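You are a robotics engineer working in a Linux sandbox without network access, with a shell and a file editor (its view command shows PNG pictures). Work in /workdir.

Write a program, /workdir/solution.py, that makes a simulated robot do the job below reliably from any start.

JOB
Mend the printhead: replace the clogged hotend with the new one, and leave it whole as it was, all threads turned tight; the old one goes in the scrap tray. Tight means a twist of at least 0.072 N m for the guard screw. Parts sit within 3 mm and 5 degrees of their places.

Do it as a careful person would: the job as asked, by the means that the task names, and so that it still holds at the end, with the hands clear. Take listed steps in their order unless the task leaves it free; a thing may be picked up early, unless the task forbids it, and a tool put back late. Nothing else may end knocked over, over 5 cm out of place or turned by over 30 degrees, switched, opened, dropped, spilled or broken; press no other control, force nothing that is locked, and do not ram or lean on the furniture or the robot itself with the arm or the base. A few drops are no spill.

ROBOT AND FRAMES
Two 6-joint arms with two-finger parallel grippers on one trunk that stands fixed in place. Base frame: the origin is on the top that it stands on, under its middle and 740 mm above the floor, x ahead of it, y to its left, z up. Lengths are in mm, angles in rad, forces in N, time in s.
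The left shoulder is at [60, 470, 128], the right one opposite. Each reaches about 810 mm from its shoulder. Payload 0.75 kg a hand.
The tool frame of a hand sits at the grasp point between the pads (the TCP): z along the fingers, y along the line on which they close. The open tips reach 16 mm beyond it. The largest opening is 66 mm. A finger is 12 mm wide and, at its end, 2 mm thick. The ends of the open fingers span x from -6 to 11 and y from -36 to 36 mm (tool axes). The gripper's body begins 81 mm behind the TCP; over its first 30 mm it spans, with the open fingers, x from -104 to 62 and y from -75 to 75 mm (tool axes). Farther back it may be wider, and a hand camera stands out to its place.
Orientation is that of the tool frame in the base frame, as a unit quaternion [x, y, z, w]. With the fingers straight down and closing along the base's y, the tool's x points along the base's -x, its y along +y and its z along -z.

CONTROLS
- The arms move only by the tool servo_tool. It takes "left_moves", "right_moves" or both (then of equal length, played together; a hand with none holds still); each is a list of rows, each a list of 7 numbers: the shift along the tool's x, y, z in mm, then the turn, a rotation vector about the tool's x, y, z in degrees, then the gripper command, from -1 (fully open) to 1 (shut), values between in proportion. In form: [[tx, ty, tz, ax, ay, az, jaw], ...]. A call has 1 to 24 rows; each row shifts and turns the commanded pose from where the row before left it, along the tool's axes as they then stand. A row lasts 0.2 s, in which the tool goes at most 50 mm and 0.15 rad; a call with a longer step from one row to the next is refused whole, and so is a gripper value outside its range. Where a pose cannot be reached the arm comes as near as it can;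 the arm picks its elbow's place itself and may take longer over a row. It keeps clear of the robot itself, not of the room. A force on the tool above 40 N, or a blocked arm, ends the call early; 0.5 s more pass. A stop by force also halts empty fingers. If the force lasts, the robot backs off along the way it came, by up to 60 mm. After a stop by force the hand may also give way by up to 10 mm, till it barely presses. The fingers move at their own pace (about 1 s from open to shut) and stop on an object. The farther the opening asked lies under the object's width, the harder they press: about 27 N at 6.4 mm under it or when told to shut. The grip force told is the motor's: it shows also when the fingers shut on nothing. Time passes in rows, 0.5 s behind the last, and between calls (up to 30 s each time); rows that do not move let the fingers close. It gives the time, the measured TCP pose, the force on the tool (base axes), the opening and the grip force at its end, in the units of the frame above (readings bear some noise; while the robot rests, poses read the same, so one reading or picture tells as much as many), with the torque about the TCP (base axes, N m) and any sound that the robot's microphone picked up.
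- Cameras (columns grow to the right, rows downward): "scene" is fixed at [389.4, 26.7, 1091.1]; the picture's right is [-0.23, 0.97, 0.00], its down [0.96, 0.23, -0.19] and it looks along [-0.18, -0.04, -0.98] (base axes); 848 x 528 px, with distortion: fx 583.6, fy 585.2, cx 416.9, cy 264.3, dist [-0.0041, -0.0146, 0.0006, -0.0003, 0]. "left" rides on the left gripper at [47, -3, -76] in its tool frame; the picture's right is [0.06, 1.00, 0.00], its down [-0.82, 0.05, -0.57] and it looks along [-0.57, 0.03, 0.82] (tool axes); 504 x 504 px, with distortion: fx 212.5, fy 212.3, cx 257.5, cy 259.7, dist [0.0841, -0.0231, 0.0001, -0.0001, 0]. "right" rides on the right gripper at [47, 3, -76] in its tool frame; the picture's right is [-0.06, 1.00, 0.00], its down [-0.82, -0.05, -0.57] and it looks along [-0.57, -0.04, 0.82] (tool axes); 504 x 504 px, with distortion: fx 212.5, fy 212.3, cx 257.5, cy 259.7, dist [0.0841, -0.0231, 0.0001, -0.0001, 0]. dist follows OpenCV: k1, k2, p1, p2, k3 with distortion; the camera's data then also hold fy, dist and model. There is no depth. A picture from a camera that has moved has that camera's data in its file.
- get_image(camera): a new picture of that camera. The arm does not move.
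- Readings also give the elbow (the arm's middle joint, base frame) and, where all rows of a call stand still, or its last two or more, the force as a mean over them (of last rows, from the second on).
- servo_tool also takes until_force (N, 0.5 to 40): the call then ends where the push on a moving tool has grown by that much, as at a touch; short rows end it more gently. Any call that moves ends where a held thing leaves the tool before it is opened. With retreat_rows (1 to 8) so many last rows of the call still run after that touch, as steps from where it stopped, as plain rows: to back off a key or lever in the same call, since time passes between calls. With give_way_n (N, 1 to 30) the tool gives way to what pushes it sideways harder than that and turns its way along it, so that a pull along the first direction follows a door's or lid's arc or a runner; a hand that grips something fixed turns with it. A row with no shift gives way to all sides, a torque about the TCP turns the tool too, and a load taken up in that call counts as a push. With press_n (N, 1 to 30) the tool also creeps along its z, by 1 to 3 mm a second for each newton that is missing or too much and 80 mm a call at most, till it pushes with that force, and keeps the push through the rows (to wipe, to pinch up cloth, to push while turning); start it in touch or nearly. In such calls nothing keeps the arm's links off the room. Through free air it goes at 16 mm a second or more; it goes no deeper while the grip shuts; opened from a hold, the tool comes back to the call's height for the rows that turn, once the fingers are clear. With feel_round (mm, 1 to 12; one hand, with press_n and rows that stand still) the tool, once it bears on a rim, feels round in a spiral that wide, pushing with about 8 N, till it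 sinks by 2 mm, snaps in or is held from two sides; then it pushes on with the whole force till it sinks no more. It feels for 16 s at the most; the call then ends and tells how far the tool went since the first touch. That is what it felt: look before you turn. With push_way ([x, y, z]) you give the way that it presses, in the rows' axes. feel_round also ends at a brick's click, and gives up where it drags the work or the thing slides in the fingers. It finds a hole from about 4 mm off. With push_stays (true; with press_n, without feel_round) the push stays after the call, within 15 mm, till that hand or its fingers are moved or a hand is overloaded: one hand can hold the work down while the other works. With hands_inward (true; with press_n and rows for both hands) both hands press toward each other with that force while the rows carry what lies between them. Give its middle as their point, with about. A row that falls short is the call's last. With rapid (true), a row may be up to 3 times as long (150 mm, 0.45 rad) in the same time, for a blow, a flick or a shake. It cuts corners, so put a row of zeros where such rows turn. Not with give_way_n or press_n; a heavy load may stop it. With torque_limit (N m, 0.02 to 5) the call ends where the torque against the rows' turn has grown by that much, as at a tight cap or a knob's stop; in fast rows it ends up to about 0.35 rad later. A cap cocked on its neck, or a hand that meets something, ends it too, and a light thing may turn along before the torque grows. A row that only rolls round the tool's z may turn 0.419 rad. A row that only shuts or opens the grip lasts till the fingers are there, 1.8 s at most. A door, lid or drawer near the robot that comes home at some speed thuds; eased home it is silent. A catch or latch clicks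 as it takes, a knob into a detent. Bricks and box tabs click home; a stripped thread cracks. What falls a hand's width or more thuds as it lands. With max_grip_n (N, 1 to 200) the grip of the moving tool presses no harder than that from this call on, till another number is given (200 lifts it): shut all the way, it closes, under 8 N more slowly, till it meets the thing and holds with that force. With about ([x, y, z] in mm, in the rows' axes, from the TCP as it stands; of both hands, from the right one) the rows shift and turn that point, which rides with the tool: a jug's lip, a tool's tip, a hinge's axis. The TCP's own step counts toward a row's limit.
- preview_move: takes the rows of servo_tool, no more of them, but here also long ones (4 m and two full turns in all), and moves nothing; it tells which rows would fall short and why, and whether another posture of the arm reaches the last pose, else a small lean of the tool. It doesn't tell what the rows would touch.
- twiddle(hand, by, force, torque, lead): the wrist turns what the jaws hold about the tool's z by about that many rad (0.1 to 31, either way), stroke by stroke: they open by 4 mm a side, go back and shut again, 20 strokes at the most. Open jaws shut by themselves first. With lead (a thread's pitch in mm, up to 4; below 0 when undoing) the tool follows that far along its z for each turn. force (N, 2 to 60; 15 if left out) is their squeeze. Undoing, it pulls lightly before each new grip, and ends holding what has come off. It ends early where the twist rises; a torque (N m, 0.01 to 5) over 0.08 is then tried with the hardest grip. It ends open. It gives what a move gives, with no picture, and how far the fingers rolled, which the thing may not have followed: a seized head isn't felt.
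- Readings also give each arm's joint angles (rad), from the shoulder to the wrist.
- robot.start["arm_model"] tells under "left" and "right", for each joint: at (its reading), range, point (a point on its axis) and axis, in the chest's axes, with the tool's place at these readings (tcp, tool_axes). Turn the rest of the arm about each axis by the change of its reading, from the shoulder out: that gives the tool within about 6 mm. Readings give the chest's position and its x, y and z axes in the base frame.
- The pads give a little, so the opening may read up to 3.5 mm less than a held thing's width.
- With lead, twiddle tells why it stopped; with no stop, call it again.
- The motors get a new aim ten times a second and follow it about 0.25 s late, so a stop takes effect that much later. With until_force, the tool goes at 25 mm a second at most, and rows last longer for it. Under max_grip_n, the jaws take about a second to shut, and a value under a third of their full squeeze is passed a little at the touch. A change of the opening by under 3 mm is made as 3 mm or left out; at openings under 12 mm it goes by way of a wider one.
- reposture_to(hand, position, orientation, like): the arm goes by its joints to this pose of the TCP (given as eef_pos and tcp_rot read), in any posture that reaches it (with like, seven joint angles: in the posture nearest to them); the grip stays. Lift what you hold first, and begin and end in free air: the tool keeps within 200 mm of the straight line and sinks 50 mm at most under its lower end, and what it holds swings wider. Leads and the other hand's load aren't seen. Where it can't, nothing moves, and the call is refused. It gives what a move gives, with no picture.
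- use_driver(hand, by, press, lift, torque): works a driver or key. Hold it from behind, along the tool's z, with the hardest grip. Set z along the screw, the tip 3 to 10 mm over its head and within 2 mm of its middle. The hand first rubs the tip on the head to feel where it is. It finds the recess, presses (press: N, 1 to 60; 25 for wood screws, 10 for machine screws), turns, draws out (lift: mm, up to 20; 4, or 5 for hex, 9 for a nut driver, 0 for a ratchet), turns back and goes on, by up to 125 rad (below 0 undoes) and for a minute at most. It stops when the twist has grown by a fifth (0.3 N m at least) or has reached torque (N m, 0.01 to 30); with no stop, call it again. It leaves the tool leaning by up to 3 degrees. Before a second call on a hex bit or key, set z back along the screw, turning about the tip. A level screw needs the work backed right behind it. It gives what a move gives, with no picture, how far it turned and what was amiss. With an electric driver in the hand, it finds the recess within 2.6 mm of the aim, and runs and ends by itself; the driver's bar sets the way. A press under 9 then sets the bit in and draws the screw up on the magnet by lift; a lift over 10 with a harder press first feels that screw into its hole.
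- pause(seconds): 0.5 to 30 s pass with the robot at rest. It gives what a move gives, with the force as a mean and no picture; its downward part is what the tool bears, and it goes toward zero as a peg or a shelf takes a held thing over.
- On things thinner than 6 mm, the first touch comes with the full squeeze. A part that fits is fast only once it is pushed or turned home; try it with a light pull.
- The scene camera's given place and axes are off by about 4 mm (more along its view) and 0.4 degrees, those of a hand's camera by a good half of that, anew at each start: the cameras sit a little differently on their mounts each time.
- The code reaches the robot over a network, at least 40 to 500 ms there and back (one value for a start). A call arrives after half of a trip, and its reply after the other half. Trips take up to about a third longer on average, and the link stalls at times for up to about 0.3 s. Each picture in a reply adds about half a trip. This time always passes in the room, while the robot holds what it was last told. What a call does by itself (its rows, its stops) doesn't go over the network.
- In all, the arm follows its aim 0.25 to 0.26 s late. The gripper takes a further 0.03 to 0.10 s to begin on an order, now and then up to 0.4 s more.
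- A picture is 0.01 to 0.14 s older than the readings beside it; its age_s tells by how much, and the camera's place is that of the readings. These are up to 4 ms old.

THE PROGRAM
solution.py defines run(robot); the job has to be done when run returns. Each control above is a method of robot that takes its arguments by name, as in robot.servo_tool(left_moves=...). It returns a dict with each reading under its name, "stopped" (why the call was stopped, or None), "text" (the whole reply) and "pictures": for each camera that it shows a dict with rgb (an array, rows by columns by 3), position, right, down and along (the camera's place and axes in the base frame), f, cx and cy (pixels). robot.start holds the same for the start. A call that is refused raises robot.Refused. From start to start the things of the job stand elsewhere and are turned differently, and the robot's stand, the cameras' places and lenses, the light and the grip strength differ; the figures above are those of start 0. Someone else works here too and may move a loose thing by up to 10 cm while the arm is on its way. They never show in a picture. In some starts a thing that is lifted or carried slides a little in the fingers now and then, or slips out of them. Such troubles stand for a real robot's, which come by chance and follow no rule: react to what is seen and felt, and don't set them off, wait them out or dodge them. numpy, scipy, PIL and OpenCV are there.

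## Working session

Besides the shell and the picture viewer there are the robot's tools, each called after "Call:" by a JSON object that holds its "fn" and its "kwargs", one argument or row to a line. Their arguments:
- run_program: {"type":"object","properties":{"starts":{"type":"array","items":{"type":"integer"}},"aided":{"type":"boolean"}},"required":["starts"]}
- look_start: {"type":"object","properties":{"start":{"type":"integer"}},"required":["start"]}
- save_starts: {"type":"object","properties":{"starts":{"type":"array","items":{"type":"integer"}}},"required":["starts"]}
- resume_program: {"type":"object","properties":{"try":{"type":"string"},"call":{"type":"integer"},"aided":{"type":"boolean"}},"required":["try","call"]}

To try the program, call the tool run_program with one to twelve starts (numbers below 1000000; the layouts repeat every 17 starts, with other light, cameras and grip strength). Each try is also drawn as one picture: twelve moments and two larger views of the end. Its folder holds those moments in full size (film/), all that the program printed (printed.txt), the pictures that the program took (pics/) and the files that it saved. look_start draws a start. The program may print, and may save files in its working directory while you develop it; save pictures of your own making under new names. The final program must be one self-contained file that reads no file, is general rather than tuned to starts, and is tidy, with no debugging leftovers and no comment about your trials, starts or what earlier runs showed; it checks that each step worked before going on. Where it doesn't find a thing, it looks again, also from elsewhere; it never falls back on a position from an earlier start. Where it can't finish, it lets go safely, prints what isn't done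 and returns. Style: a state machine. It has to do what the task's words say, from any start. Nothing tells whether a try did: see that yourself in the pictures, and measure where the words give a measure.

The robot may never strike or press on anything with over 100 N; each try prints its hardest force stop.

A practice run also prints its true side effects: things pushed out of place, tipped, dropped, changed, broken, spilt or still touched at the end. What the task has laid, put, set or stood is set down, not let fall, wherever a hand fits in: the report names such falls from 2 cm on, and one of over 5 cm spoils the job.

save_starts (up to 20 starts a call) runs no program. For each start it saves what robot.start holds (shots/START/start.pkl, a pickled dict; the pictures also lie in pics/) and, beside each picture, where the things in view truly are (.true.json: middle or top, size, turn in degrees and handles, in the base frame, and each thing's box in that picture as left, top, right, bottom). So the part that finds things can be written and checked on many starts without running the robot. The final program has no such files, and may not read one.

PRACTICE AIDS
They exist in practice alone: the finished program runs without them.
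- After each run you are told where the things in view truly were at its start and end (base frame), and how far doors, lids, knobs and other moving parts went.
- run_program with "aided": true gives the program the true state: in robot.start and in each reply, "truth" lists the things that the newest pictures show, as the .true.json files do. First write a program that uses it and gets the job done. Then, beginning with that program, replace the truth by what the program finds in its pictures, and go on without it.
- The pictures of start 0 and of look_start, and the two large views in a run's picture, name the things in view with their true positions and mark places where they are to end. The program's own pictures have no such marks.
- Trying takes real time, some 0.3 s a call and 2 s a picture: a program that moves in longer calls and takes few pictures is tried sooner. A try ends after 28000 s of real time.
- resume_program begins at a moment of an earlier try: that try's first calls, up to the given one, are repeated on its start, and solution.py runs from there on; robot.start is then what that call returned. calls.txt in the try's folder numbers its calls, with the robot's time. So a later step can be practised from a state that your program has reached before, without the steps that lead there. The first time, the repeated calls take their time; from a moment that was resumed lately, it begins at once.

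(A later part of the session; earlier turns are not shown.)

```bash
cd /workdir; cat src/50_bench.py
```

```text
# --------------------------------------------------------------------------- the bench: what is where

MARGIN = 22.0
ON_TABLE = (3, 3, 1.5, 0.01, 0.01, 0.05)
SPOTTED = (8, 8, 2, 0.01, 0.01, 0.12)
IN_HAND = (1.5, 1.5, 1.5, 0.03, 0.03, 0.03)


def apart(these, those):
    """The least gap between two sets of balls."""
    return (np.linalg.norm(these[:, None, :3] - those[:, :3], axis=2) - these[:, 3:] - those[:, 3]).min()


class Thing:
    """A thing, where it is (in the base frame, or on a hand or another thing) and how well that is known."""

    def __init__(self, name, shape, rest=0.0):
        self.name, self.shape, self.rest = name, shape, rest
        self.on = self.place = None
        self.grip_play = np.ones(6)
        self.loosen(ON_TABLE)

    @property
    def pose(self):
        return self.place if self.on is None else self.on.pose @ self.place

    @property
    def middle(self):
        return apply(self.pose, self.shape.mark)

    @property
    def vague(self):
        """Whether the thing has not been seen from close by where it now is."""
        return self.place is None or self.doubt[0, 0] > 5 ** 2

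    def put(self, frame, on=None, doubt=ON_TABLE):
        self.on, self.place = on, frame if on is None else inverse(on.pose) @ frame
        self.loosen(doubt)

    def loosen(self, doubt):
        self.doubt = np.diag(np.square(doubt, dtype=float))

    def rides(self, *carriers):
        return self in carriers or self.on in carriers or (isinstance(self.on, Thing) and self.on.rides(*carriers))


class Room:
    """A map, made from pictures, of how far each spot lies from anything but bare table."""

    CORNER, STEP = np.array([-200.0, -480.0]), 4.0

    def __init__(self, pictures):
        xs, ys = (np.arange(low, high, self.STEP) for low, high in zip(self.CORNER, (500, 480)))
        cells = grid(xs, ys, [0.0]).reshape(len(xs), len(ys), 3)
        central = (np.abs(cells[..., 0] - 120) < 170) & (np.abs(cells[..., 1]) < 350)
        bare = np.zeros(central.shape, bool)
        for picture in pictures:
            shown = picture.shows(cells) & (apply(inverse(picture.camera), cells)[..., 2] > 30)
            colour = sample(picture.log, picture.pixels(cells)) @ np.transpose([PALE, GREEN, BRIGHT])
            off = np.abs(colour - np.median(colour[shown & central], axis=0))
            bare |= shown & (off < (0.17, 0.07, 0.6)).all(2)
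        self.map = cv2.distanceTransform(np.uint8(np.pad(bare[1:-1, 1:-1], 1)), cv2.DIST_L2, 5) * self.STEP

    def __call__(self, points):
        return sample(self.map, ((points[:, :2] - self.CORNER) / self.STEP)[:, ::-1])


class Route:
    """Plans an arm's way between two sets of joint angles. gap(q) tells how much room there is at each."""

    def __init__(self, arm, start, goal, gap):
        self.arm, self.start, self.goal, self.gap = arm, start, goal, gap
        self.ends = [(arm.forward(q), gap(q)) for q in (start, goal)]

    def steps(self, a, b):
        way = norm(self.arm.forward(a)[:3, 3] - self.arm.forward(b)[:3, 3])
        count = int(max(way / 28, np.abs(b - a)[:5].max() / 0.09, abs(b - a)[5] / 0.12)) + 1
        return list(np.linspace(a, b, count + 1)[1:]) if np.abs(b - a).max() > 1e-4 else []

    def clear(self, q, margin):
        """Whether there is that margin at q; near the ends of the way, about as much as there will do."""
        place = self.arm.forward(q)[:3, 3]
        return self.gap(q) > min(margin, *(gap + margin / 90 * norm(place - tool[:3, 3]) for tool, gap in self.ends)) - 3

    def raised(self, tool, height, inward):
        """Joint angles for a tool pose lifted to a height, and drawn toward the shoulder as far as it needs."""
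        pull = unit(np.r_[self.arm.shoulder[:2] - tool[:2, 3], 0])
        places = (shift(*(pull * way + Z * (height - tool[2, 3]))) @ tool for way in range(inward, inward + 200, 20))
        return self.arm.joints(next(filter(self.arm.reaches, places), tool))

    def over_the_top(self, margin):
        """The straight way, or the lowest one that goes up, across and down."""
        top = max(tool[2, 3] for tool, _ in self.ends)
        for rise, inward in ((None, 0), (0, 0), (30, 0), (70, 0), (30, 90), (130, 0), (130, 90), (200, 0), (200, 120)):
            corners = [self.raised(tool, top + rise, inward) for tool, _ in self.ends if rise is not None]
            stops = [self.start, *corners, self.goal]
            path = [q for a, b in zip(stops, stops[1:]) for q in self.steps(a, b)] or [self.goal]
            if all(self.clear(q, margin) for q in path):
                return path

    def roundabout(self, margin):
        """A way found by growing clear ways from both ends till two meet. The hand tilts little more than at the ends."""
        arm, dice, trees = self.arm, np.random.default_rng(0), ([[self.start]], [[self.goal]])
        most_tilt = max(tilt_of(tool) for tool, _ in self.ends) + 0.3

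        def fit(q):
            return arm.reaches(arm.forward(q)) and tilt_of(arm.forward(q)) < most_tilt and self.clear(q, margin)

        def nearest(tree, q):
            return min(tree, key=lambda way: norm((way[-1] - q) * (1, 1, 1, 0.4, 0.4, 0.2)))

        for turn in range(400):
            aim = self.start + (self.goal - self.start) * dice.random() + dice.normal(size=6) * (0.3, 0.4, 0.4, 0.1, 0.3, 0.2)
            way = nearest(trees[turn % 2], aim)
            grown = list(itertools.takewhile(fit, self.steps(way[-1], aim)))
            if grown:
                way = way + grown + grown[-1:]
                trees[turn % 2].append(way)
                other = nearest(trees[1 - turn % 2], way[-1])
                link = self.steps(way[-1], other[-1])
                if all(map(fit, link)):
                    return (way + link + other[::-1])[::1 - 2 * (turn % 2)]

    def plan(self):
        """A list of joint angles that leads from the start to the goal, or None."""
        ways = (find(margin) for margin in (MARGIN, 9) for find in (self.over_the_top, self.roundabout))
        return next(filter(None, ways), None)


class Bench:
    """Keeps track of the things, looks for them, and leads the arms among them."""

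    def __init__(self, robot, arms, nest, things):
        self.robot, self.arms, self.nest, self.all = robot, arms, nest, things
        self.scene_change = np.eye(4)

    @property
    def things(self):
        return [thing for thing in self.all if thing.place is not None]

    # ---- looking

    def scene_picture(self):
        picture = Picture(self.robot.get_image(camera="scene")["pictures"]["scene"])
        picture.camera = self.scene_change @ picture.camera
        return picture

    def observe(self, arm, *subjects, picture=None, hand=(1.2, 0.006)):
        """Fits the subjects, what they carry and, if the printhead is near, the hand's pose to a picture of the hand.

        Gives for each thing the share of its outline that was where the fit has it.
        """
        picture = picture or arm.picture()
        tool, to_camera = arm.pose, inverse(picture.camera)
        near_nest = norm(picture.camera[:3, 3] - self.nest.middle) < 340 and picture.shows(self.nest.pose[None, :3, 3])[0]
        drawn = [thing for thing in self.things if thing.rides(*subjects, *[self.nest] * int(near_nest))
                 and (thing.shape is not SCREW or thing in subjects)]
        roots = {arm: np.diag(np.repeat(hand, 3))} if near_nest else {}
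        roots.update({thing: np.linalg.cholesky(thing.doubt + np.diag([0.08] * 3 + [0.001] * 3) ** 2)
                      for thing in drawn if thing is not self.nest})
        slots = {item: slice(6 * k, 6 * k + 6) for k, item in enumerate(roots)}
        hands = {other: other.pose for other in self.arms}

        def change(item, x):
            return from_twist(roots[item] @ x[slots[item]]) if item in roots else np.eye(4)

        def pose_at(item, x):
            if isinstance(item, Arm):
                return hands[item] @ change(item, x)
            own = item.place @ about(item.shape.mark, change(item, x))
            return own if item.on is None else pose_at(item.on, x) @ own

        def scene(x):
            view = inverse(pose_at(arm, x) @ arm.mount)
            return [(thing.shape, view @ pose_at(thing, x)) for thing in drawn]

        start = np.zeros(6 * len(roots))
        for item, root in roots.items():
            shape, frame = (PRINTHEAD, self.nest.pose) if item is arm else (item.shape, item.pose)
            width = np.linalg.norm(root * np.array([1, 1, 1, 50, 50, 50])[:, None], 2)
            if width > 2.0:
                view = inverse(pose_at(arm, start) @ arm.mount)

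                def frame_at(x):
                    if item is arm:
                        return inverse(tool @ from_twist(root @ x) @ arm.mount) @ frame
                    return view @ frame @ about(shape.mark, from_twist(root @ x))

                start[slots[item]] = scatter(picture, shape, frame_at, width)
        blockers = [(thing.shape, to_camera @ thing.pose) for thing in self.things if thing not in drawn]
        fit = Fit(picture, scene, np.ones(len(start)), (7, 5, 3, 2, 1.5), start, blockers)
        shares = {thing: fit.hits[k] / max(fit.shown[k], 8) for k, thing in enumerate(drawn)}
        if near_nest and shares[self.nest] > 0.45 and fit.hits[drawn.index(self.nest)] > 20:
            arm.sighted(pose_at(arm, fit.x), roots[arm] @ fit.covariance[:6, :6] @ roots[arm].T)
        for thing in drawn:
            if thing in roots and shares[thing] > 0.45:
                thing.place = thing.place @ about(thing.shape.mark, change(thing, fit.x))
                thing.doubt = roots[thing] @ fit.covariance[slots[thing], slots[thing]] @ roots[thing].T
        return shares

    def spot(self, thing, pictures, span=None, shape=None):
        """Searches pictures for a thing on the table, everywhere or within span of its last place.

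        A thing that was seen from close by and is still there keeps its pose.
        """
        region = {} if span is None else {"middle": thing.middle[:2], "span": (span, span)}
        blockers = [(MAST, np.eye(4))] + [(other.shape, other.pose) for other in self.things if not other.rides(thing)]
        found = []
        for picture in pictures:
            found += search(picture, shape or thing.shape, thing.rest, blockers=blockers, **region)
            if any(sure > 0.7 - 0.08 * (span is None) for sure, _ in found):
                break

        def merit(pair):
            sure, frame = pair
            if thing.place is None:
                return sure
            way = norm(apply(frame, thing.shape.mark) - thing.middle)
            return sure - 0.03 * abs(wrap(yaw_of(frame) - yaw_of(thing.pose))) - min(way, 150) / 3000

        found = [pair for pair in found if pair[0] > 0.48]
        if found:
            frame = level(max(found, key=merit)[1], thing.rest)
            if thing.vague or norm(apply(frame, thing.shape.mark) - thing.middle) > 25:
                thing.put(frame, doubt=SPOTTED)
        return bool(found)

    def lookouts(self):
        """Pictures from the scene camera, then from the free hands at one lookout after the other."""
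        yield self.scene_picture()
        for radius, turn in ((230, 0), (330, 0.45), (330, -0.4), (230, 0.9)):
            for arm in self.arms:
                if not self.load(arm) and self.travel(arm, self.perch(arm, radius, turn), must=False):
                    yield arm.picture()

    def find(self, thing, **options):
        if not self.spot(thing, self.lookouts(), **options):
            raise Trouble(f"the {thing.name} is not to be seen")

    def sight(self, arm, thing, least=0.5):
        """Brings a thing on the table up to date from where the hand is. Tells whether it was about where it should be."""
        picture, before, known = arm.picture(), thing.pose, not thing.vague

        def way():
            return norm(thing.middle - apply(before, thing.shape.mark))

        share = self.observe(arm, thing, picture=picture)[thing]
        if share < 0.7:
            seen = thing.place, thing.doubt
            thing.loosen(SPOTTED)
            found = self.spot(thing, [picture], 140)
            unmoved = found and known and way() < 12
            if found and not unmoved and self.observe(arm, thing, picture=picture)[thing] > max(share + 0.1, 0.55):
                return False
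            thing.place, thing.doubt = seen
            if share < (0.3 if unmoved else least):
                thing.loosen(SPOTTED)
                raise Trouble(f"the {thing.name} is not where it was")
        return way() < 8 and abs(wrap(yaw_of(thing.pose) - yaw_of(before))) < 0.12

    def visit(self, thing, **options):
        """Has a close look at a thing on the table, with the nearer of the free hands that get there."""
        for arm in sorted(self.arms, key=lambda arm: norm(arm.shoulder - thing.middle)):
            views = ([arm.facing(thing.middle, turn, tilt, distance)]
                     for distance in (180, 230, 290) for tilt in (10, 30) for turn in (0, 40, -40))
            poses = None if self.load(arm) else self.choose(arm, views, 35, 15, ignore=[arm.other])
            if poses and self.travel(arm, poses[0], FULL_OPENING, must=False):
                return self.sight(arm, thing, **options)

    # ---- moving among the things

    def load(self, arm):
        return [thing for thing in self.things if thing.rides(arm)]

    def carried(self, arm):
        """Points all over what a hand holds, in the tool's frame."""
        into = inverse(arm.pose)
        return np.vstack([np.zeros((0, 3))] + [apply(into @ thing.pose, thing.shape.points) for thing in self.load(arm)])

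    def bulk(self, arm, q, opening=None, carried=None):
        """What a hand holds, the hand and its forearm at joint angles q, as balls."""
        carried = self.carried(arm) if carried is None else carried
        return np.vstack([np.c_[apply(arm.forward(q), carried), np.full(len(carried), 1.0)], arm.balls(q, opening)])

    def clearance(self, arm, ignore=(), opening=None, table=True, laden=True):
        """A function that gives, for joint angles, the least gap between the arm with its load and all else."""
        carried = self.carried(arm) if laden else np.zeros((0, 3))
        obstacles = [(MAST, np.eye(4))] + [(thing.shape, inverse(thing.pose)) for thing in self.things
                                           if not thing.rides(arm, *ignore)]
        other = arm.other
        other_q = other.joints(other.pose)
        others = np.vstack([other.trunk_balls(other_q)] + [other.balls(other_q)] * (other not in ignore))

        def gap(q):
            balls = self.bulk(arm, q, opening, carried)
            gaps = [(shape.distance(apply(into, balls[:, :3])) - balls[:, 3]).min() for shape, into in obstacles]
            low = balls if table else balls[balls[:, 3] > 20]
            return min(*gaps, apart(balls, others), apart(balls[:-7], arm.trunk_balls(q)), (low[:, 2] - low[:, 3]).min())

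        return gap

    def choose(self, arm, options, good=MARGIN, least=4.0, **settings):
        """Of lists of poses, the first that the arm reaches with a good gap, or else the one with the best gap."""
        gap, best = self.clearance(arm, **settings), (least, None)
        for poses in options:
            if all(arm.reaches(tool) for tool in poses):
                room = min(gap(arm.joints(tool)) for tool in poses)
                if room >= good:
                    return poses
                if room > best[0]:
                    best = room, poses
        return best[1]

    def perch(self, arm, radius=230, turn=0.0):
        """A pose high over the arm's own side of the table, from which its camera overlooks the middle."""
        heading = arm.heading((200, 0)) - turn * np.sign(arm.heading((200, 0)))
        return leaning((*(arm.shoulder[:2] + radius * np.array([np.cos(heading), np.sin(heading)])), 330), heading, 0)

    def travel(self, arm, target, opening=None, must=True, meet=False):
        """Takes the hand to a true pose by a way that keeps clear of everything.

        Unless the two are to meet, the other hand first goes to its perch if it is in the way.
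        """
        other = arm.other
        start, goal = arm.joints(arm.pose), arm.joints(target)
        if not meet and other.pose[2, 3] < 320:
            theirs = self.bulk(other, other.joints(other.pose))
            if min(apart(self.bulk(arm, q), theirs) for q in np.linspace(start, goal, 6)[1:]) < MARGIN / 2:
                self.travel(other, self.perch(other), meet=True)
        gap = self.clearance(arm, opening=max(arm.opening, opening or 0))
        path = arm.reaches(target) and (must or gap(goal) >= 10) and Route(arm, start, goal, gap).plan()
        if not path:
            if must:
                raise Trouble(f"the {arm.side} hand has no clear way")
            return False
        offsets = np.linspace(arm.joints(arm.read) - start, arm.joints(arm.reading_for(target)) - goal, len(path) + 1)[1:]
        arm.follow(np.array(path) + offsets, opening)
        return True
```

```bash
cd /workdir; cat src/30_shapes.py; sed -n 1,345p src/20_vision.py | sed -n 190,345p
```

```text
# --------------------------------------------------------------------------- what the things look like
# The printhead's frame lies on the table under the carriage's middle, x from the nozzle to the motor.
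# Each part is described where it sits in that frame.

POST_X, POST_Y = -7.0, 30.0
HEAD_TOP, RECESS, THREAD = 61.0, 3.3, 4.0
TIP = 16.0


def nest_edges(eye):
    return [outline(rectangle(-71.5, 71.5, -47.5, 47.5, 6), 5.7, 12.5, eye, TEAL),
            outline(hole(rectangle(-67.2, 67.2, -43, 43, 8)), None, 12.5, eye, TEAL),
            outline(rectangle(-80, 80, -65.9, 65.9, 10), 0, 3.7, eye, PALE)]


def carriage_edges(eye):
    rows = [outline(circle(41.1, 0, 7.85, 16), 40.9, 40.9, eye, DARK),
            outline(rectangle(-9.8, -3.9, -12.1, 12.1, 2.5, 1.5), 10.8, None, eye, ORANGE)]
    for side in (1, -1):
        rows += [outline(circle(POST_X, side * 29.9, 2.33, 10), 53.5, 53.5, eye, DARK),
                 cylinder((POST_X, side * 29.9, 15), (POST_X, side * 29.9, 29), 7.05, eye, BRIGHT),
                 outline(rectangle(-9.8, -3.9, *sorted((side * 6.8, side * 12.1)), 1.5, 1.2), None, 27.3, eye, ORANGE)]
    return rows


def post_holes(top, eye, colour):
    return [outline(hole(circle(POST_X, side * POST_Y, 4.25)), None, top, eye, colour) for side in (1, -1)]


def guard_edges(eye):
    return [outline(rectangle(-52, 0, -38, 38, 3.5, 7), 54.3, 57, eye, YELLOW),
            outline(hole(circle(-29, 0, 17.8, 24)), 54.3, 57, eye, YELLOW)]


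def duct_edges(eye):
    ring = rectangle(-52.1, 0.1, -38.1, 38.1, 3.5, 6.5)
    beside_rim = (ring[:, 2] < 0) & (np.abs(ring[:, 1]) < 24)
    return [outline(ring[~beside_rim], 39.4, 43.5, eye, GREEN)] + post_holes(43.5, eye, GREEN)


def fan_edges(eye):
    return [outline(circle(-29, 0, 6.87, 16), 52.5, 52.5, eye, BRIGHT)]


def clamp_edges(eye):
    return [outline(rectangle(-14.1, 0.1, -37.7, 37.7, 2.5, 4), 31.3, 39.5, eye, RED)] + post_holes(39.5, eye, RED)


def hotend_shape(clogged):
    """The new hotend has a blue sock on its block; the clogged one is dark, with orange plastic round its nozzle."""
    def hotend_edges(eye):
        rim = circle(0, 23, 8, 22)
        rim = rim[(((eye[1:] - rim[:, :2]) * rim[:, 2:]).sum(1) > 0) == (eye[0] < 0)]
        radial = np.c_[np.zeros(len(rim)), rim[:, 2:]]
        block = silhouette((-57.6, -44.4, -10.2, 10.2, 11.7, 34), 2.8, eye, DARK if clogged else BLUE, 1.7)
        return [block[np.abs(block[:, 7]) < 0.5] if clogged else block,
                cylinder((-39, 0, 23), (-18, 0, 23), 11, eye, DARK if clogged else PALE, 4),
                cylinder((-8.5, 0, 23), (-5, 0, 23), 6, eye, ANY, 1.5),
                edges(np.c_[np.full(len(rim), -0.6), rim[:, :2]], unit(radial + X), np.cross(radial, X), ANY)]

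    boxes = [(-57, -46, -9, 9, 13, 33), (-42, -15, -8, 8, 13, 34), (-15, 0, -5, 5, 17, 30), (-65, -58, -4, 4, 19, 27)]
    body = [((x, y, 23), STEEL, 0.22) for x, y in ((-34, 0), (-22, 5), (-22, -5), (-12, 0), (-5, 0))]
    if clogged:
        return Shape(hotend_edges, boxes, (-29, 0, 28), DARK, 3.0, body + [((-60, 0, 26), ORANGE, 0.15)])
    return Shape(hotend_edges, boxes, (-51.5, 0, 28), PURE_BLUE, 3.0, body + [((-51, 0, 26), PURE_BLUE, 0.55)] * 3)


def screw_edges(eye):
    return [outline(circle(0, 0, 4.05, 20), HEAD_TOP - 1.3, HEAD_TOP - 1.3, eye, STEEL)]


def driver_edges(eye):
    """The electric driver: its frame lies at the bit's tip, z up its axis, x along its way bar."""
    rows = [silhouette((-20.6, 20.6, -20.3, 20.3, 111.7, 219.4), 4.7, eye, GREEN),
            cylinder((0, 0, 8), (0, 0, 76), 3.1, eye, ANY), cylinder((0, 0, 93), (0, 0, 96), 14.4, eye, DARK, 1.5)]
    if abs(eye[1]) > 45:
        pad = rectangle(-12.85, 12.85, 126, 189.5, 4)
        outward = np.c_[pad[:, 2], np.zeros(len(pad)), pad[:, 3]]
        points = np.c_[pad[:, 0], np.full(len(pad), np.sign(eye[1]) * 21.5), pad[:, 1]]
        rows.append(edges(points, outward, np.cross(outward, Y), (0.3, -1.0, 0.2)))
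    return rows


def bar_shape(red_side, red_out):
    """The driver's way bar, with its red end toward the given side of x. With that end out, it drives screws in."""
    def bar_edges(eye):
        ends = ((red_side, 30 if red_out else 20, RED), (-red_side, 20 if red_out else 30, GREEN))
        return [silhouette((*sorted((side * 12, side * length)), -5, 5, 98, 106), 0.5, eye, colour, 1.5) for side, length, colour in ends]

    return Shape(bar_edges, [(-14, 14, -12, 12, 90, 111)], (0, 0, 102))


def block_edges(eye):
    """The tool block: its frame lies under the electric driver's hole, y toward the hand screwdriver."""
    ring = rectangle(-35, 35, -52.5, 137.5, 8)
    return [cylinder((0, 83.5, 128), (0, 83.5, 184), 15, eye, YELLOW, 4),
            outline(ring, 70, 70, eye, (0.8, 0.8, 0.4)), outline(ring, 0, None, eye, DARK),
            outline(circle(0, 0, 5.1, 14), 70, 70, eye, DARK)]


def tray_edges(eye):
    return [outline(rectangle(-64, 64, -54, 54, 6), 0, 26, eye, CRIMSON)]


def leaflet_edges(eye):
    """The leaflet: its frame lies at the middle of its page's foot, x toward its back."""
    ring = rectangle(0, 297, -210, 210, 12)
    page = np.array([(0.451, 0, 0.892), Y])
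    in_front = unit(eye) @ np.cross(*page) > 0.2
    return [edges(ring[:, :2] @ page, ring[:, 2:] @ page, ring[:, :1:-1] @ page, WHITE)] if in_front else []


NEST = Shape(nest_edges, [(-79, 79, -65, 65, 0, 3), (-66, 66, -42, 42, 0, 10)])
CARRIAGE = Shape(carriage_edges, [(19, 64, -22, 22, 12, 41), (1, 20, -19, 19, 12, 33), (32, 50, -28, -21, 12, 36),
                                  (-13, -1, 24, 36, 12, 32), (-13, -1, -36, -24, 12, 32),
                                  (-11, -3, 26, 34, 32, 53), (-11, -3, -34, -26, 32, 53)])
GUARD = Shape(guard_edges, [(-52, 0, -38, 38, 54, 57)], (-26, 0, 57), YELLOW)
DUCT = Shape(duct_edges, [(-52, 0, -38, 38, 40, 43.5), (-50, -17, -21, 21, 10, 40)], (-26, 0, 44), GREEN)
FAN = Shape(fan_edges, [(-49, -9, -20, 20, 44, 53)], (-29, 0, 53))
CLAMP = Shape(clamp_edges, [(-14, 0, -37, 37, 32, 39.5)], (-7, 0, 40), RED, 3.0)
NEW_HOTEND = hotend_shape(clogged=False)
OLD_HOTEND = hotend_shape(clogged=True)
SCREW = Shape(screw_edges, [(-3, 3, -3, 3, 58, HEAD_TOP)], (0, 0, HEAD_TOP), STEEL)
PRINTHEAD = Shape(lambda eye: nest_edges(eye) + guard_edges(eye),
                  [(-52, 0, -38, 38, 54, 57), (-52, 0, -36, 36, 32, 44), (-64, 64, -22, 22, 10, 41), (-79, 79, -65, 65, 0, 3)],
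                  GUARD.mark, YELLOW, 6.0)
DRIVER = Shape(driver_edges, [(-19, 19, -19, 19, 111, 219), (-10, 10, -10, 10, 82, 110), (-2, 2, -2, 2, 0, 82)],
               (0, 0, 165), GREEN, 6.0)
BLOCK = Shape(block_edges, [(-34, 34, -52, 137, 0, 69), (-11, 11, 72, 95, 70, 196)], (0, 83.5, 155), YELLOW, 6.0)
MAST = Shape(lambda eye: [], [(-56, 42, -42, 42, 0, 95)] + [(-0.29 * z - 36, -0.29 * z + 22, -19, 19, z + 70, z + 115)
                                                            for z in range(20, 600, 45)])
TRAY = Shape(tray_edges, [(-65, 65, -55, 55, 0, 4), (-64, -61, -54, 54, 0, 25), (61, 64, -54, 54, 0, 25),
                          (-64, 64, -54, -51, 0, 25), (-64, 64, 51, 54, 0, 25)], (0, 0, 10), CRIMSON, 8.0,
             [(point, CRIMSON, 0.2) for point in grid((-40, 0, 40), (-30, 30), [4])])
LEAFLET = Shape(leaflet_edges, [(0.505 * z + 8, 193 - 0.2 * z, -209, 209, 0, z + 14) for z in np.linspace(0, 250, 11)],
                (67, 0, 132), WHITE, 16.0)


def finger_lines(opening):
    """For each finger, in the tool's frame: the corners of its outline as the hand's camera sees it."""
    corners = np.array([(13.67, 13.45, -10), (8.87, 0.69, TIP), (8.87, 0, TIP), (-1.25, -0.05, TIP), (-10.58, 2.52, -10)])
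    return [(corners + (0, opening / 2, 0)) * (1, side, 1) for side in (1, -1)]


def finger_shape(opening):
    rows = []
    for corners, side in zip(finger_lines(opening), (1, -1)):
        for first, outward, shares in ((0, X, np.linspace(0, 0.9, 14)), (2, -Y * side, np.linspace(0.2, 0.8, 8)),
                                       (3, -Y * side, np.linspace(0.1, 1.3, 14))):
            way = corners[first + 1] - corners[first]
            rows.append(edges(corners[first] + shares[:, None] * way, outward, unit(way), DARK))
    return Shape(lambda eye: rows)


def blank_fingers(picture, mount, opening):
    """Marks what the fingers and the gripper hide in a hand camera's picture."""
    hidden = np.zeros(picture.clear.shape, np.uint8)
    for corners, side in zip(finger_lines(opening), (1, -1)):
        back, far = corners[1] + 2.6 * (corners[0] - corners[1]), corners[3] + 3 * (corners[4] - corners[3])
        knuckle = np.array([(29, opening / 2 + 4, -45), (29, 95, -45), (-25, 95, -62), (-25, opening / 2 + 4, -62)])
        for polygon in ([back, corners[1], corners[3], far, far + (0, side * 90, 0)], knuckle * (1, side, 1)):
            dense = np.vstack([np.linspace(a, b, 12) for a, b in zip(polygon, np.roll(polygon, -1, 0))])
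            cv2.fillPoly(hidden, [np.round(picture.project(apply(inverse(mount), dense))).astype(np.int32)], 1)
    hidden[int(0.93 * len(hidden)):] = 1
    picture.clear[cv2.dilate(hidden, np.ones((7, 7), np.uint8)) > 0] = 0
def find_steps(picture, frame, rows, reach):
    """Looks across each edge sample for its step of colour: gives places, normals and the steps' heights."""
    spot = picture.project(apply(frame, rows[:, :3]))
    along = unit(picture.project(apply(frame, rows[:, :3] + 0.1 * rows[:, 6:9])) - spot)
    outward = picture.project(apply(frame, rows[:, :3] + 0.1 * rows[:, 3:6])) - spot
    normal = along[:, ::-1] * (-1, 1)
    normal *= np.where((normal * outward).sum(1, keepdims=True) < 0, -1, 1)
    offsets = np.arange(-reach - 2, reach + 2.01, 0.5)
    across = spot[:, None] + normal[:, None] * offsets[:, None]
    profile = sum(sample(picture.rgb, across + along[:, None] * k) for k in (-1, 0, 1)) / 3
    change = np.log((profile[:, 1:-7] + 8) / (profile[:, 7:-1] + 8))
    steps = np.where(rows[:, 9:].any(1, keepdims=True), (change * rows[:, None, 9:]).sum(2), np.abs(change).mean(2))
    every = np.arange(len(rows))
    best = (np.minimum(steps, 0.35) + 0.2 * steps - 0.06 * (offsets[4:-4] / reach) ** 2).argmax(1)
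    height = steps[every, best]
    best += 4
    blend = (profile * unit(profile[every, best - 3] - profile[every, best + 3])[:, None]).sum(2)
    slope = blend[:, :-2] - blend[:, 2:]
    near = np.clip(best[:, None] - 1 + np.arange(-2, 3), 1, slope.shape[1] - 2)
    peak = near[every, slope[every[:, None], near].argmax(1)]
    before, at, after = (slope[every, peak + k] for k in (-1, 0, 1))
    offset = offsets[peak + 1] + 0.5 * np.clip(0.5 * (before - after) / np.minimum(before - 2 * at + after, -1e-3), -1, 1)
    return spot + normal * offset[:, None], normal, height


class Fit:
    """Fits the unknowns of a scene to a picture's edges.

    scene(x) lists (shape, pose in the camera's frame); x is expected within sigma of zero.
    Afterwards shown and hits count, for each shape, the edge samples that are in view and that match;
    firm counts the faint ones among these for less.
    """

    def __init__(self, picture, scene, sigma, reaches=(5, 3, 2, 1.5), start=None, blockers=()):
        self.sigma, self.blockers = np.asarray(sigma, float), blockers
        self.x = np.zeros(len(sigma)) if start is None else np.array(start, float)
        for reach in reaches:
            self.refine(picture, scene, reach)
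        self.share = self.hits / np.maximum(self.shown, 1)
        self.spread = np.sqrt(np.diag(self.covariance))

    def refine(self, picture, scene, reach):
        placed = scene(self.x)
        groups = visible_edges(picture, placed, self.blockers)
        self.shown = np.array([len(rows) for rows in groups])
        self.hits = self.firm = np.zeros(len(groups))
        self.covariance = np.diag(self.sigma ** 2)
        matches, heights = [], []
        for index, rows in enumerate(groups):
            if len(rows):
                spot, normal, height = find_steps(picture, placed[index][1], rows, reach)
                found = height > 0.12
                if found.any():
                    matches.append((index, rows[found, :3], spot[found], normal[found]))
                    heights.append(height[found])
        if not matches:
            return

        def misses(x):
            frames = scene(x)
            return np.concatenate([((picture.project(apply(frames[index][1], points)) - spot) * normal).sum(1)
                                   for index, points, spot, normal in matches])

        miss = misses(self.x)
        nudges = np.diag(self.sigma * 1e-3)
        slopes = np.column_stack([misses(self.x + nudge) - miss for nudge in nudges]) * 1e3
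        change, left = np.zeros(len(self.x)), miss
        for scale in np.geomspace(reach, max(0.35, reach / 6), 8):
            weight = 1 / (1 + (left / scale) ** 2) ** 2 / 0.6 ** 2
            information = slopes.T @ (slopes * weight[:, None]) + np.eye(len(self.x))
            change = -np.linalg.solve(information, slopes.T @ (weight * miss) + self.x / self.sigma)
            left = miss + slopes @ change
        self.x = self.x + change * self.sigma
        self.covariance = np.linalg.inv(information) * np.outer(self.sigma, self.sigma)
        owner = np.concatenate([np.full(len(points), index) for index, points, _, _ in matches])
        close = np.abs(left) < 0.8
        self.hits = np.bincount(owner[close], minlength=len(groups))
        self.firm = np.bincount(owner[close], np.minimum(np.concatenate(heights)[close] / 0.45, 1), len(groups))


def contrast(picture, shape, frames, width):
    """How well the shape's colours stand out at each of some like poses (given in the camera's frame)."""
    frames = np.asarray(frames)
    rows = shape.own_edges(inverse(frames[0])[:3, 3])
    if not len(rows):
        return np.zeros(len(frames))
    rows = rows[::1 + len(rows) // 120]
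    turns, places = frames[:, :3, :3].transpose(0, 2, 1), frames[:, None, :3, 3]
    inner = picture.project((rows[:, :3] - width * rows[:, 3:6]) @ turns + places)
    outer = picture.project((rows[:, :3] + width * rows[:, 3:6]) @ turns + places)
    step = ((sample(picture.log, inner) - sample(picture.log, outer)) * rows[:, 9:]).sum(2)
    return (np.clip(step, -0.15, 0.4) * sample(picture.clear, inner) * sample(picture.clear, outer)).mean(1)


def scatter(picture, shape, frame_at, width):
    """Of the poses frame_at(x), x being six unknowns of about 1, the one where the shape stands out best."""
    dice, best = np.random.default_rng(0), np.zeros(6)
    for spread in (1.3, 0.5, 0.17):
        tries = best + spread * np.vstack([np.zeros(6), dice.normal(size=(1200, 6))])
        scores = contrast(picture, shape, [frame_at(x) for x in tries], np.clip(width * spread, 1.3, 1.3 * shape.grain))
        best = tries[(scores - 0.0015 * (tries ** 2).sum(1)).argmax()]
    return best


def search(picture, shape, height=0.0, middle=(150, 0), span=(400, 480), blockers=()):
    """Looks for a thing that stands level within span of middle, and not behind the blockers (shape, pose).

    Gives (how sure, pose) pairs, the surest first.
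    """
    xs, ys = (np.arange(-half, half, shape.grain) + at for at, half in zip(middle, span))
    cells = grid(xs, ys, [shape.mark[2] + height]).reshape(len(xs), len(ys), 3)
    to_camera = inverse(picture.camera)
    shown = picture.shows(cells) & (apply(to_camera, cells)[..., 2] > 30)
    if not shown.any():
        return []
    colours = sample(picture.log, picture.pixels(cells))
    warmth = colours @ ORANGE
    ground = np.median(colours[shown & (warmth >= np.median(warmth[shown]))], axis=0)
    tint = np.where(shown, (colours - ground) @ shape.tint, 0)
    for blocker, frame in blockers:
        tinted, into = tint > 0.1, inverse(frame)
        tint[tinted] *= ~blocker.hides(apply(into, cells[tinted]), apply(into, picture.camera[:3, 3]))
    marked = cv2.dilate(np.uint8(tint > np.clip(0.45 * tint.max(), 0.12, 0.5)), np.ones((3, 3), np.uint8))
    patches = cv2.connectedComponents(marked)[1]
    radius = np.abs(shape.boxes[:, :2] - shape.mark[:2, None]).max()

    def skin_match(frames):
        """For each pose, how well the skin's colours are where they belong, from 0 to 1."""
        if not shape.skin:
            return np.ones(len(frames))
        points, wanted, least = map(np.array, zip(*shape.skin))
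        points = points @ frames[:, :3, :3].transpose(0, 2, 1) + frames[:, None, :3, 3]
        more = ((sample(picture.log, picture.pixels(points)) - ground) * wanted).sum(2)
        return (np.clip(more / least, 0, 1) * picture.shows(points)).mean(1) ** 2

    guesses = []
    for patch in np.argsort(-np.bincount(patches.ravel(), np.maximum(tint, 0).ravel() ** 2)[1:])[:14] + 1:
        places = cells[patches == patch] * (1, 1, 0)
        places = places[np.argsort(-tint[patches == patch])[:700]]
        width = max(0.8 * shape.grain, 1.5 * norm(places.mean(0) - picture.camera[:3, 3]) / picture.focal[0])
        for yaw in np.linspace(0, 2 * np.pi, 4 * int(1.2 * radius / shape.grain + 1), endpoint=False):
            frames = np.tile(flat(0, 0, yaw, height) @ shift(*-shape.mark[:2]), (len(places), 1, 1))
            frames[:, :3, 3] += places
            scores = contrast(picture, shape, to_camera @ frames, width) * skin_match(frames)
            guesses.append((scores.max(), frames[scores.argmax()]))
    found = []
    for _, frame in sorted(guesses, key=lambda guess: -guess[0])[:8]:
        def at(x):
            return frame @ about(shape.mark, from_twist(x))

        reach = max(3.0, 1.3 * shape.grain * picture.focal[0] / norm(frame[:3, 3] - picture.camera[:3, 3]))
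        sigma = [shape.grain, shape.grain, 1.5, 0.02, 0.02, shape.grain / radius]
        fit = Fit(picture, lambda x: [(shape, to_camera @ at(x))], sigma, np.geomspace(reach, 1.5, 4))
        whole = len(shape.own_edges(apply(inverse(frame), picture.camera[:3, 3])))
        found.append((fit.firm[0] / max(fit.shown[0], 0.6 * whole, 1) * skin_match(at(fit.x)[None])[0], at(fit.x)))
    return sorted(found, key=lambda pair: -pair[0])
```

```bash
cd /workdir; cat dev/lg.py; cat dev/harness.py; cat dev/mk.sh dev/tr.sh dev/st.sh; ls runs | tail -20; ls runs/080_start26 | head -20
```

```text
import pickle,sys,glob
sys.path.insert(0,'/workdir/dev')
from sn import *
def DIR(run): return sorted(glob.glob(f'/workdir/runs/{run}*'))[0]
def load(run): return pickle.load(open(DIR(run)+'/log.pkl','rb'))
def rd(r,s): return pose(r[s+'_eef_pos'],Rotation.from_quat(r[s+'_tcp_rot']).as_matrix())
def show(run,a,b,side,point=(0,0,0),names=()):
    for n,k,kw,r in load(run):
        if a<=n<=b and k!='get_image' and side+'_eef_pos' in r:
            mv=kw.get(side+'_moves'); q=np.delete(r[side+'_joint angles'],2)
            t=[(x.get('pivot') or x.get('centre')) for x in r.get('truth',[]) if any(m in x['name'] for m in names)]
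            print(n,f"{r['clock']:.1f}",len(mv) if mv else '-',apply(rd(r,side),point).round(1),(q*1000).round().astype(int),np.round(r[side+'_contact_force']),r[side+'_opening'],r.get('heard') or '',*t)
def O(run,n):
    f=DIR(run)+f'/o_{n}.pkl'; p=snapload(f); p.d=pickle.load(open(f,'rb')); return p
SH={'printhead':NEST,'carriage':CARRIAGE,'fan guard':GUARD,'fan duct':DUCT,'neck clamp':CLAMP,'clogged hotend':OLD_HOTEND,'new hotend':NEW_HOTEND,'small fan':FAN,'left guard screw':SCREW,'right guard screw':SCREW,'electric driver':DRIVER,'tool block':BLOCK,'scrap tray':TRAY,'leaflet':LEAFLET}
def ov(run,n,box=None,s=2,gamma=.7):
    p=O(run,n); return over(p,[(SH[k],p.d['placed'][k]) for k in p.d['drawn']],box,s,gamma)
def CK(run,n): return pickle.load(open(DIR(run)+f'/ck_{n}.pkl','rb'))
class _R:
    start=pickle.load(open('/workdir/shots/2/start.pkl','rb'))
def cmds(run,ckn,a,b,side,point=(0,0,0),ckrun=None):
    d=CK(ckrun or run,ckn); arm=Arm(_R,side); arm.__dict__.update(d['arms'][side=='right']); c=arm.command; ql=arm.joints(arm.read)
    for n,k,kw,r in load(run):
        if n<=ckn: continue
        mv=kw.get(side+'_moves')
        if mv:
            for m in mv: c=c@pose(m[:3],np.array(m[3:6])*DEG)
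            R=rd(r,side)
            if a<=n<=b:
                q=np.delete(r[side+'_joint angles'],2); qc=arm.joints(c)
                print(n,len(mv),'tip',apply(R,point).round(1),'q',(q*1000).round().astype(int),'c-q',((qc-q)*1000).round().astype(int),'dq',((q-ql)*1000).round().astype(int),np.round(r[side+'_contact_force']))
            ql=np.delete(r[side+'_joint angles'],2)
            if r.get('stopped'): c=R
def hist(run,side,a,b,*names):
    for n,k,kw,r in load(run):
        if a<=n<=b and k!='get_image':
            mv=np.array(kw.get(side+'_moves',[[0]*7]))
            if side+'_moves' not in kw: continue
            print(n,f"{r['clock']:.0f}",len(mv),'%.0f/%.0f'%(np.linalg.norm(mv[:,:3],axis=1).max(),np.linalg.norm(mv[:,3:6],axis=1).max()),apply(rd(r,side),(3.8,0,16)).round(1),'op',r[side+'_opening'],'gf',round(r[side+'_gripper_force']),np.round(r[side+'_contact_force']).astype(int),r.get('heard') or '',(r['stopped'] or '')[:18],*[(*map(int,t['centre']),int(t['yaw']),t['tilt']) for t in r.get('truth',[]) if 'centre' in t and any(m in t['name'] for m in names)])
def gh(run,side,a,b,*names):
    for n,k,kw,r in load(run):
        if a<=n<=b and side+'_moves' in kw:
            T=r.get('truth',[]); c=[t['centre'] for t in T if t['name']=='printhead carriage']; c=np.array(c[0])*(1,1,0) if c else np.zeros(3)
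            print(n,f"{r['clock']:.0f}",len(kw[side+'_moves']),'F' if 'feel_round' in kw else '',apply(rd(r,side),(3.8,0,16)).round(1),r[side+'_opening'],np.round(r[side+'_contact_force']).astype(int),r.get('heard') or '',(r['stopped'] or '')[28:48],*[' '.join(map(str,(*(t['centre']-c).astype(int),'y%d'%t['yaw'],'t%d|'%t['tilt']))) for t in T if 'centre' in t and 'tilt' in t and any(m in t['name'] for m in names)], r['text'][r['text'].find('felt'):][:0] if 'text' in r else '')
def JOB(run,n):
    folder=DIR(run)
    class R:
        start=pickle.load(open(folder+'/start.pkl','rb')); Refused=KeyError
    job=Job(R); d=CK(run,n); arms={a.side:a for a in job.arms}; th={t.name:t for t in job.bench.all}
    for a,v in zip(job.arms,d['arms']): a.__dict__.update(v)
    job.near=arms[d['near']]; job.far=job.near.other
    for k,v in d['things'].items():
        t=th[k]; t.place,t.doubt=v['place'],v['doubt']; t.on=v['on'] and (arms if v['on'][0]=='arm' else th)[v['on'][1]]
    job.room=Room.__new__(Room); job.room.map=d['room']; return job


# ---- development harness
import pickle as _pk, glob as _glob, time as _time, traceback as _tb
np.set_printoptions(suppress=True, linewidth=220, precision=2)
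_K = np.array([1, 1, 1, 1 / DEG, 1 / DEG, 1 / DEG])
from builtins import print
_LOG = open('trace.txt', 'w')
def T(*a): print(*a, file=_LOG, flush=True)
class Tap:
    def __init__(s, r): s._r = r; s.start = r.start; s.Refused = r.Refused; s.log = []; s.n = 0; s.truth = {}; s.clock = 0
    def __getattr__(s, k):
        f = getattr(s._r, k)
        def g(**kw):
            r = f(**kw); s.n += 1; s.clock = r.get('clock', s.clock)
            if 'truth' in r: s.truth = r['truth']
            if r.get('heard') or r.get('stopped'): T(f'[{s.n}] !!', r.get('heard'), r.get('stopped'))
            s.log.append((s.n, k, kw, {a: b for a, b in r.items() if a not in ('pictures', 'text')})); return r
        return g
_TRUE = {'fan guard': ('fan guard', (-26, 0, 53.5)), 'fan duct': ('fan duct', (-26, 0, 29)), 'neck clamp': ('neck clamp', (-7, 0, 34.5)), 'new hotend': ('new hotend', (-32, 0, 23)),
         'clogged hotend': ('clogged hotend', (-32, 0, 23)), 'carriage': ('printhead carriage', (0, 0, 30)), 'electric driver': ('electric cross screwdriver shaft', (0, 0, 0)),
         'tool block': ('tool block', (0, 42.5, 35)), 'scrap tray': ('scrap tray', (0, 0, 13)), 'small fan': ('small fan', (-29, 0, 49))}
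def tru(job, th):
    n, p = _TRUE.get(th.name, (None, None))
    for t in job.robot.truth or []:
        if t['name'] == n and ('pivot' if 'shaft' in n else 'centre') in t:
            c = np.array(t['pivot' if 'shaft' in n else 'centre'], float)
            return f' est{apply(th.pose, p).round(1)} true{c} y{(yaw_of(th.pose)/DEG-90+180)%360-180:.1f}/{t.get("yaw")} t{tilt_of(th.pose)/DEG:.1f}/{t.get("tilt", t.get("axis"))}'
    return ''
def scr(job): return [(t['centre'], t['yaw'], t['tilt']) for t in job.robot.truth or [] if t['name'] == 'guard screw']
def rel(job):
    c = [t['centre'] for t in job.robot.truth or [] if t['name'] == 'printhead carriage']; c = np.array(c[0]) * (1, 1, 0) if c else 0
    return ' | '.join('%d %d %d y%d t%d' % (*(t['centre'] - c), t['yaw'], t['tilt']) for t in job.robot.truth or [] if t['name'] in ('small fan', 'fan guard', 'guard screw'))
def dump(job):
    ref = lambda o: None if o is None else ('arm', o.side) if isinstance(o, Arm) else ('thing', o.name)
    return dict(n=job.robot.n, near=job.near.side, arms=[{k: v for k, v in a.__dict__.items() if k not in ('robot', 'reply', 'other')} for a in job.arms],
                things={t.name: dict(on=ref(t.on), place=t.place, doubt=t.doubt, state=getattr(t, 'state', None)) for t in job.bench.all},
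                job={k: v for k, v in job.__dict__.items() if k in ('bar', 'bar_as_found', 'driver_yaw', 'screw_bias')}, room=job.room and job.room.map, scene=job.bench.scene_change)
def undump(job, d, reply):
    job.robot.n = d['n']; arms = {a.side: a for a in job.arms}; th = {t.name: t for t in job.bench.all}
    for a, v in zip(job.arms, d['arms']):
        a.__dict__.update(v); a.trim = np.zeros(3); a.way = np.zeros(6); a.robot = job.robot
        if reply:
            a.note(reply); assert norm(a.read[:3, 3] - v['read'][:3, 3]) < 5, 'replay differs from the checkpoint'
    job.near = arms[d['near']]; job.far = [a for a in job.arms if a is not job.near][0]
    for n, v in d['things'].items():
        t = th[n]; t.place, t.doubt = v['place'], v['doubt']; t.on = v['on'] and (arms if v['on'][0] == 'arm' else th)[v['on'][1]]
        if v['state']: t.state = v['state']
    job.__dict__.update(d['job']); job.driver_yaw = job.driver_yaw if 'driver_home' not in d['job'] or d['job']['driver_home'] is None else yaw_of(d['job']['driver_home']); job.room = Room.__new__(Room); job.room.map = d['room']; job.bench.scene_change = d['scene']
def ck(job, name):
    T(f'=== {name} call {job.robot.n} t={job.robot.clock:.0f}'); _pk.dump(dump(job), open(f'ck_{job.robot.n}.pkl', 'wb'))
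def instrument(job, stop=None):
    global print
    if getattr(print, '__name__', '') != 'both':
        plain = print
        def both(*a, file=None, **k):
            plain(*a, file=file, **k)
            if file is None: plain(f'[{job.robot.n}] ##', *a, file=_LOG, flush=True)
        print = both
    b = job.bench; obs = b.observe
    def observe(arm, *subjects, picture=None, **kw):
        picture = picture or arm.picture(); before = arm.pose; d0 = dump(job); n0 = len(arm.sightings); s0 = arm.slack
        sh = obs(arm, *subjects, picture=picture, **kw); n = job.robot.n
        _pk.dump(dict(rgb=picture.rgb.astype('uint8'), clear=picture.clear > 0, focal=picture.focal, centre=picture.centre, dist=picture.dist, cam=arm.pose @ arm.mount, cam0=picture.camera,
                      tool=arm.pose, read=arm.read, truth=job.robot.truth, side=arm.side, before=d0, subjects=[s.name for s in subjects], kw=kw,
                      placed={t.name: t.pose for t in b.things}, drawn=[t.name for t in sh]), open(f'o_{n}.pkl', 'wb'))
        T(f'[{n}] obs {arm.side[0]}', (twist_of(inverse(before) @ arm.pose) * _K).round(1) if arm.slack is not s0 else '-', ' '.join(f'{t.name.split()[-1][:5]}:{v:.2f}' for t, v in sh.items()), *[tru(job, s) for s in subjects], *[('H', apply(inverse(job.carriage.pose), s.pose[:3, 3] if s is job.driver else s.middle).round(1)) for s in subjects if norm(s.middle - job.nest.middle) < 250], *([scr(job)] if any(isinstance(s, Screw) for s in subjects) else []))
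        return sh
    b.observe = observe; sp = b.spot
    def spot(thing, *a, **kw):
        r = sp(thing, *a, **kw); T(f'[{job.robot.n}] spot', thing.name, r and (thing.pose[:2, 3].round(), round(yaw_of(thing.pose) / DEG)), tru(job, thing) if r else ''); return r
    b.spot = spot
    for name in [k for k in vars(Job) if not k.startswith('_') and callable(vars(Job)[k]) and k not in ('run', 'over', 'raised', 'above_seat', 'come_down', 'attempt', 'on_guides', 'in_tray', 'grasp_for', 'check_hold', 'read_bar', 'face_driver')]:
        def wrapd(f=getattr(job, name), name=name):
            def g(*a, **kw):
                if f.__func__.__code__.co_argcount == 1 and name not in ('map_room', 'look_round', 'draw_bit', 'inspect_guard', 'screw_misses', 'note_screws', 'screws_in_posts', 'land_guard', 'guard_gap', 'seat_carriage', 'place_in_tray'): ck(job, name)
                elif name not in ('carriage_lifted', 'screw_misses', 'guard_gap', 'screws_in_posts'): T(f'[{job.robot.n}] t={job.robot.clock:.0f} >', name, *[getattr(x, 'name', getattr(x, 'side', '')) for x in a])
                if name == stop: raise SystemExit
                r = f(*a, **kw)
                if name in ('set_bit', 'run_driver', 'draw_bit', 'draw_off', 'lower', 'screws_in_posts'): T('   ->', name, r, *([scr(job)] if a and a[0] is job.guard or name == 'draw_bit' else []), *(['bit %.1f' % job.bit_height] if 'bit' in name or 'driver' in name else []))
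                if name == 'carriage_lifted' and r: T(f'[{job.robot.n}]   -> lifted', (twist_of(job.carriage.place) * _K).round(1), tru(job, job.carriage))
                if name in ('screw_misses', 'guard_gap'): T('   ->', name, np.round(r, 1).tolist(), 'h %.1f' % job.raised(job.guard), rel(job))
                if name == 'inspect_guard': T('   ->', [(round(s.height, 1), s.state) for s in job.screws], scr(job))
                return r
            return g
        setattr(job, name, wrapd())
def begin(robot, resume=None, stop=None):
    robot = Tap(robot)
    if resume:
        run_, call = resume; folder = sorted(_glob.glob(f'/workdir/runs/{run_}*'))[0]; d = _pk.load(open(f'{folder}/ck_{call}.pkl', 'rb'))
        reply = robot.start if 'left_eef_pos' in robot.start else robot._r.pause(seconds=0.5)
        robot.start = _pk.load(open(f'{folder}/start.pkl' if _glob.glob(f'{folder}/start.pkl') else f'/workdir/shots/{folder.split("start")[-1]}/start.pkl', 'rb')); _pk.dump(robot.start, open('start.pkl', 'wb')); job = Job(robot); undump(job, d, reply)
        if reply is not robot._r.start: robot.n += 1
        for a in job.arms:
            if hasattr(a, 'given_mount'): a.lag[:, 0] = JOINT_SAG; a.lag_doubt = np.tile(np.diag([0.004, 0.001]) ** 2, (6, 1, 1)); del a.given_mount; a.hold()
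    else: job = Job(robot); _pk.dump(robot.start, open('start.pkl', 'wb'))
    instrument(job, stop); return job
def harness(robot, body, resume=None, stop=None):
    job = begin(robot, resume, stop)
    try: body(job)
    except SystemExit: print('stopped')
    except BaseException: _tb.print_exc(limit=-3); T(_tb.format_exc())
    finally: ck(job, 'end'); _pk.dump(job.robot.log, open('log.pkl', 'wb')); print('t', job.robot.clock, 'calls', job.robot.n)
#!/bin/bash
# usage: mk.sh 'python expression for run(robot)' [extra files]
cd /workdir; e="$1"; shift; cat src/*.py dev/harness.py "$@" > solution.py; printf "\n\ndef run(robot):\n    $e\n" >> solution.py; python3 -m py_compile solution.py; python3 -m pyflakes solution.py 2>/dev/null | head
#!/bin/bash
# compact trace: tr.sh NNN[_startK] [from-pattern] [to-pattern]
sed -E 's/array//g; s/ +/ /g; s/\[ /[/g; s/ \]/]/g; s/:0\.([0-9][0-9])/\1/g; s/:1\.00/99/g; s/\.0([],])/\1/g; s/\. / /g; s/\.\]/]/g; s/np.float64//g; s/ screw0*\b//; s/\(.H., \(([^)]*)\)\)/H\1/g' $(ls -d /workdir/runs/$1 /workdir/runs/$1* 2>/dev/null | awk "length(\$0)<m||!m{m=length(\$0);s=\$0}END{print s}")/trace.txt | sed -n "/${2:-.}/,${3:+/}${3:-\$}${3:+/}p"
#!/bin/bash
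# step summary
dev/tr.sh "$@" | grep -E '^===|->|##|!!' | cut -c1-170
077_start11
078_start4
079_start17
079_start19
079_start23
079_start24
079_start25
079_start27
080_start18
080_start20
080_start21
080_start22
080_start26
080_start28
080_start29
080_start30
080_start31
080_start32
080_start33
080_start44
calls.txt
ck_0.pkl
ck_12.pkl
ck_137.pkl
ck_161.pkl
ck_200.pkl
ck_221.pkl
ck_257.pkl
ck_293.pkl
ck_342.pkl
ck_378.pkl
ck_407.pkl
ck_410.pkl
ck_446.pkl
ck_479.pkl
ck_48.pkl
ck_482.pkl
ck_518.pkl
ck_529.pkl
ck_532.pkl
```

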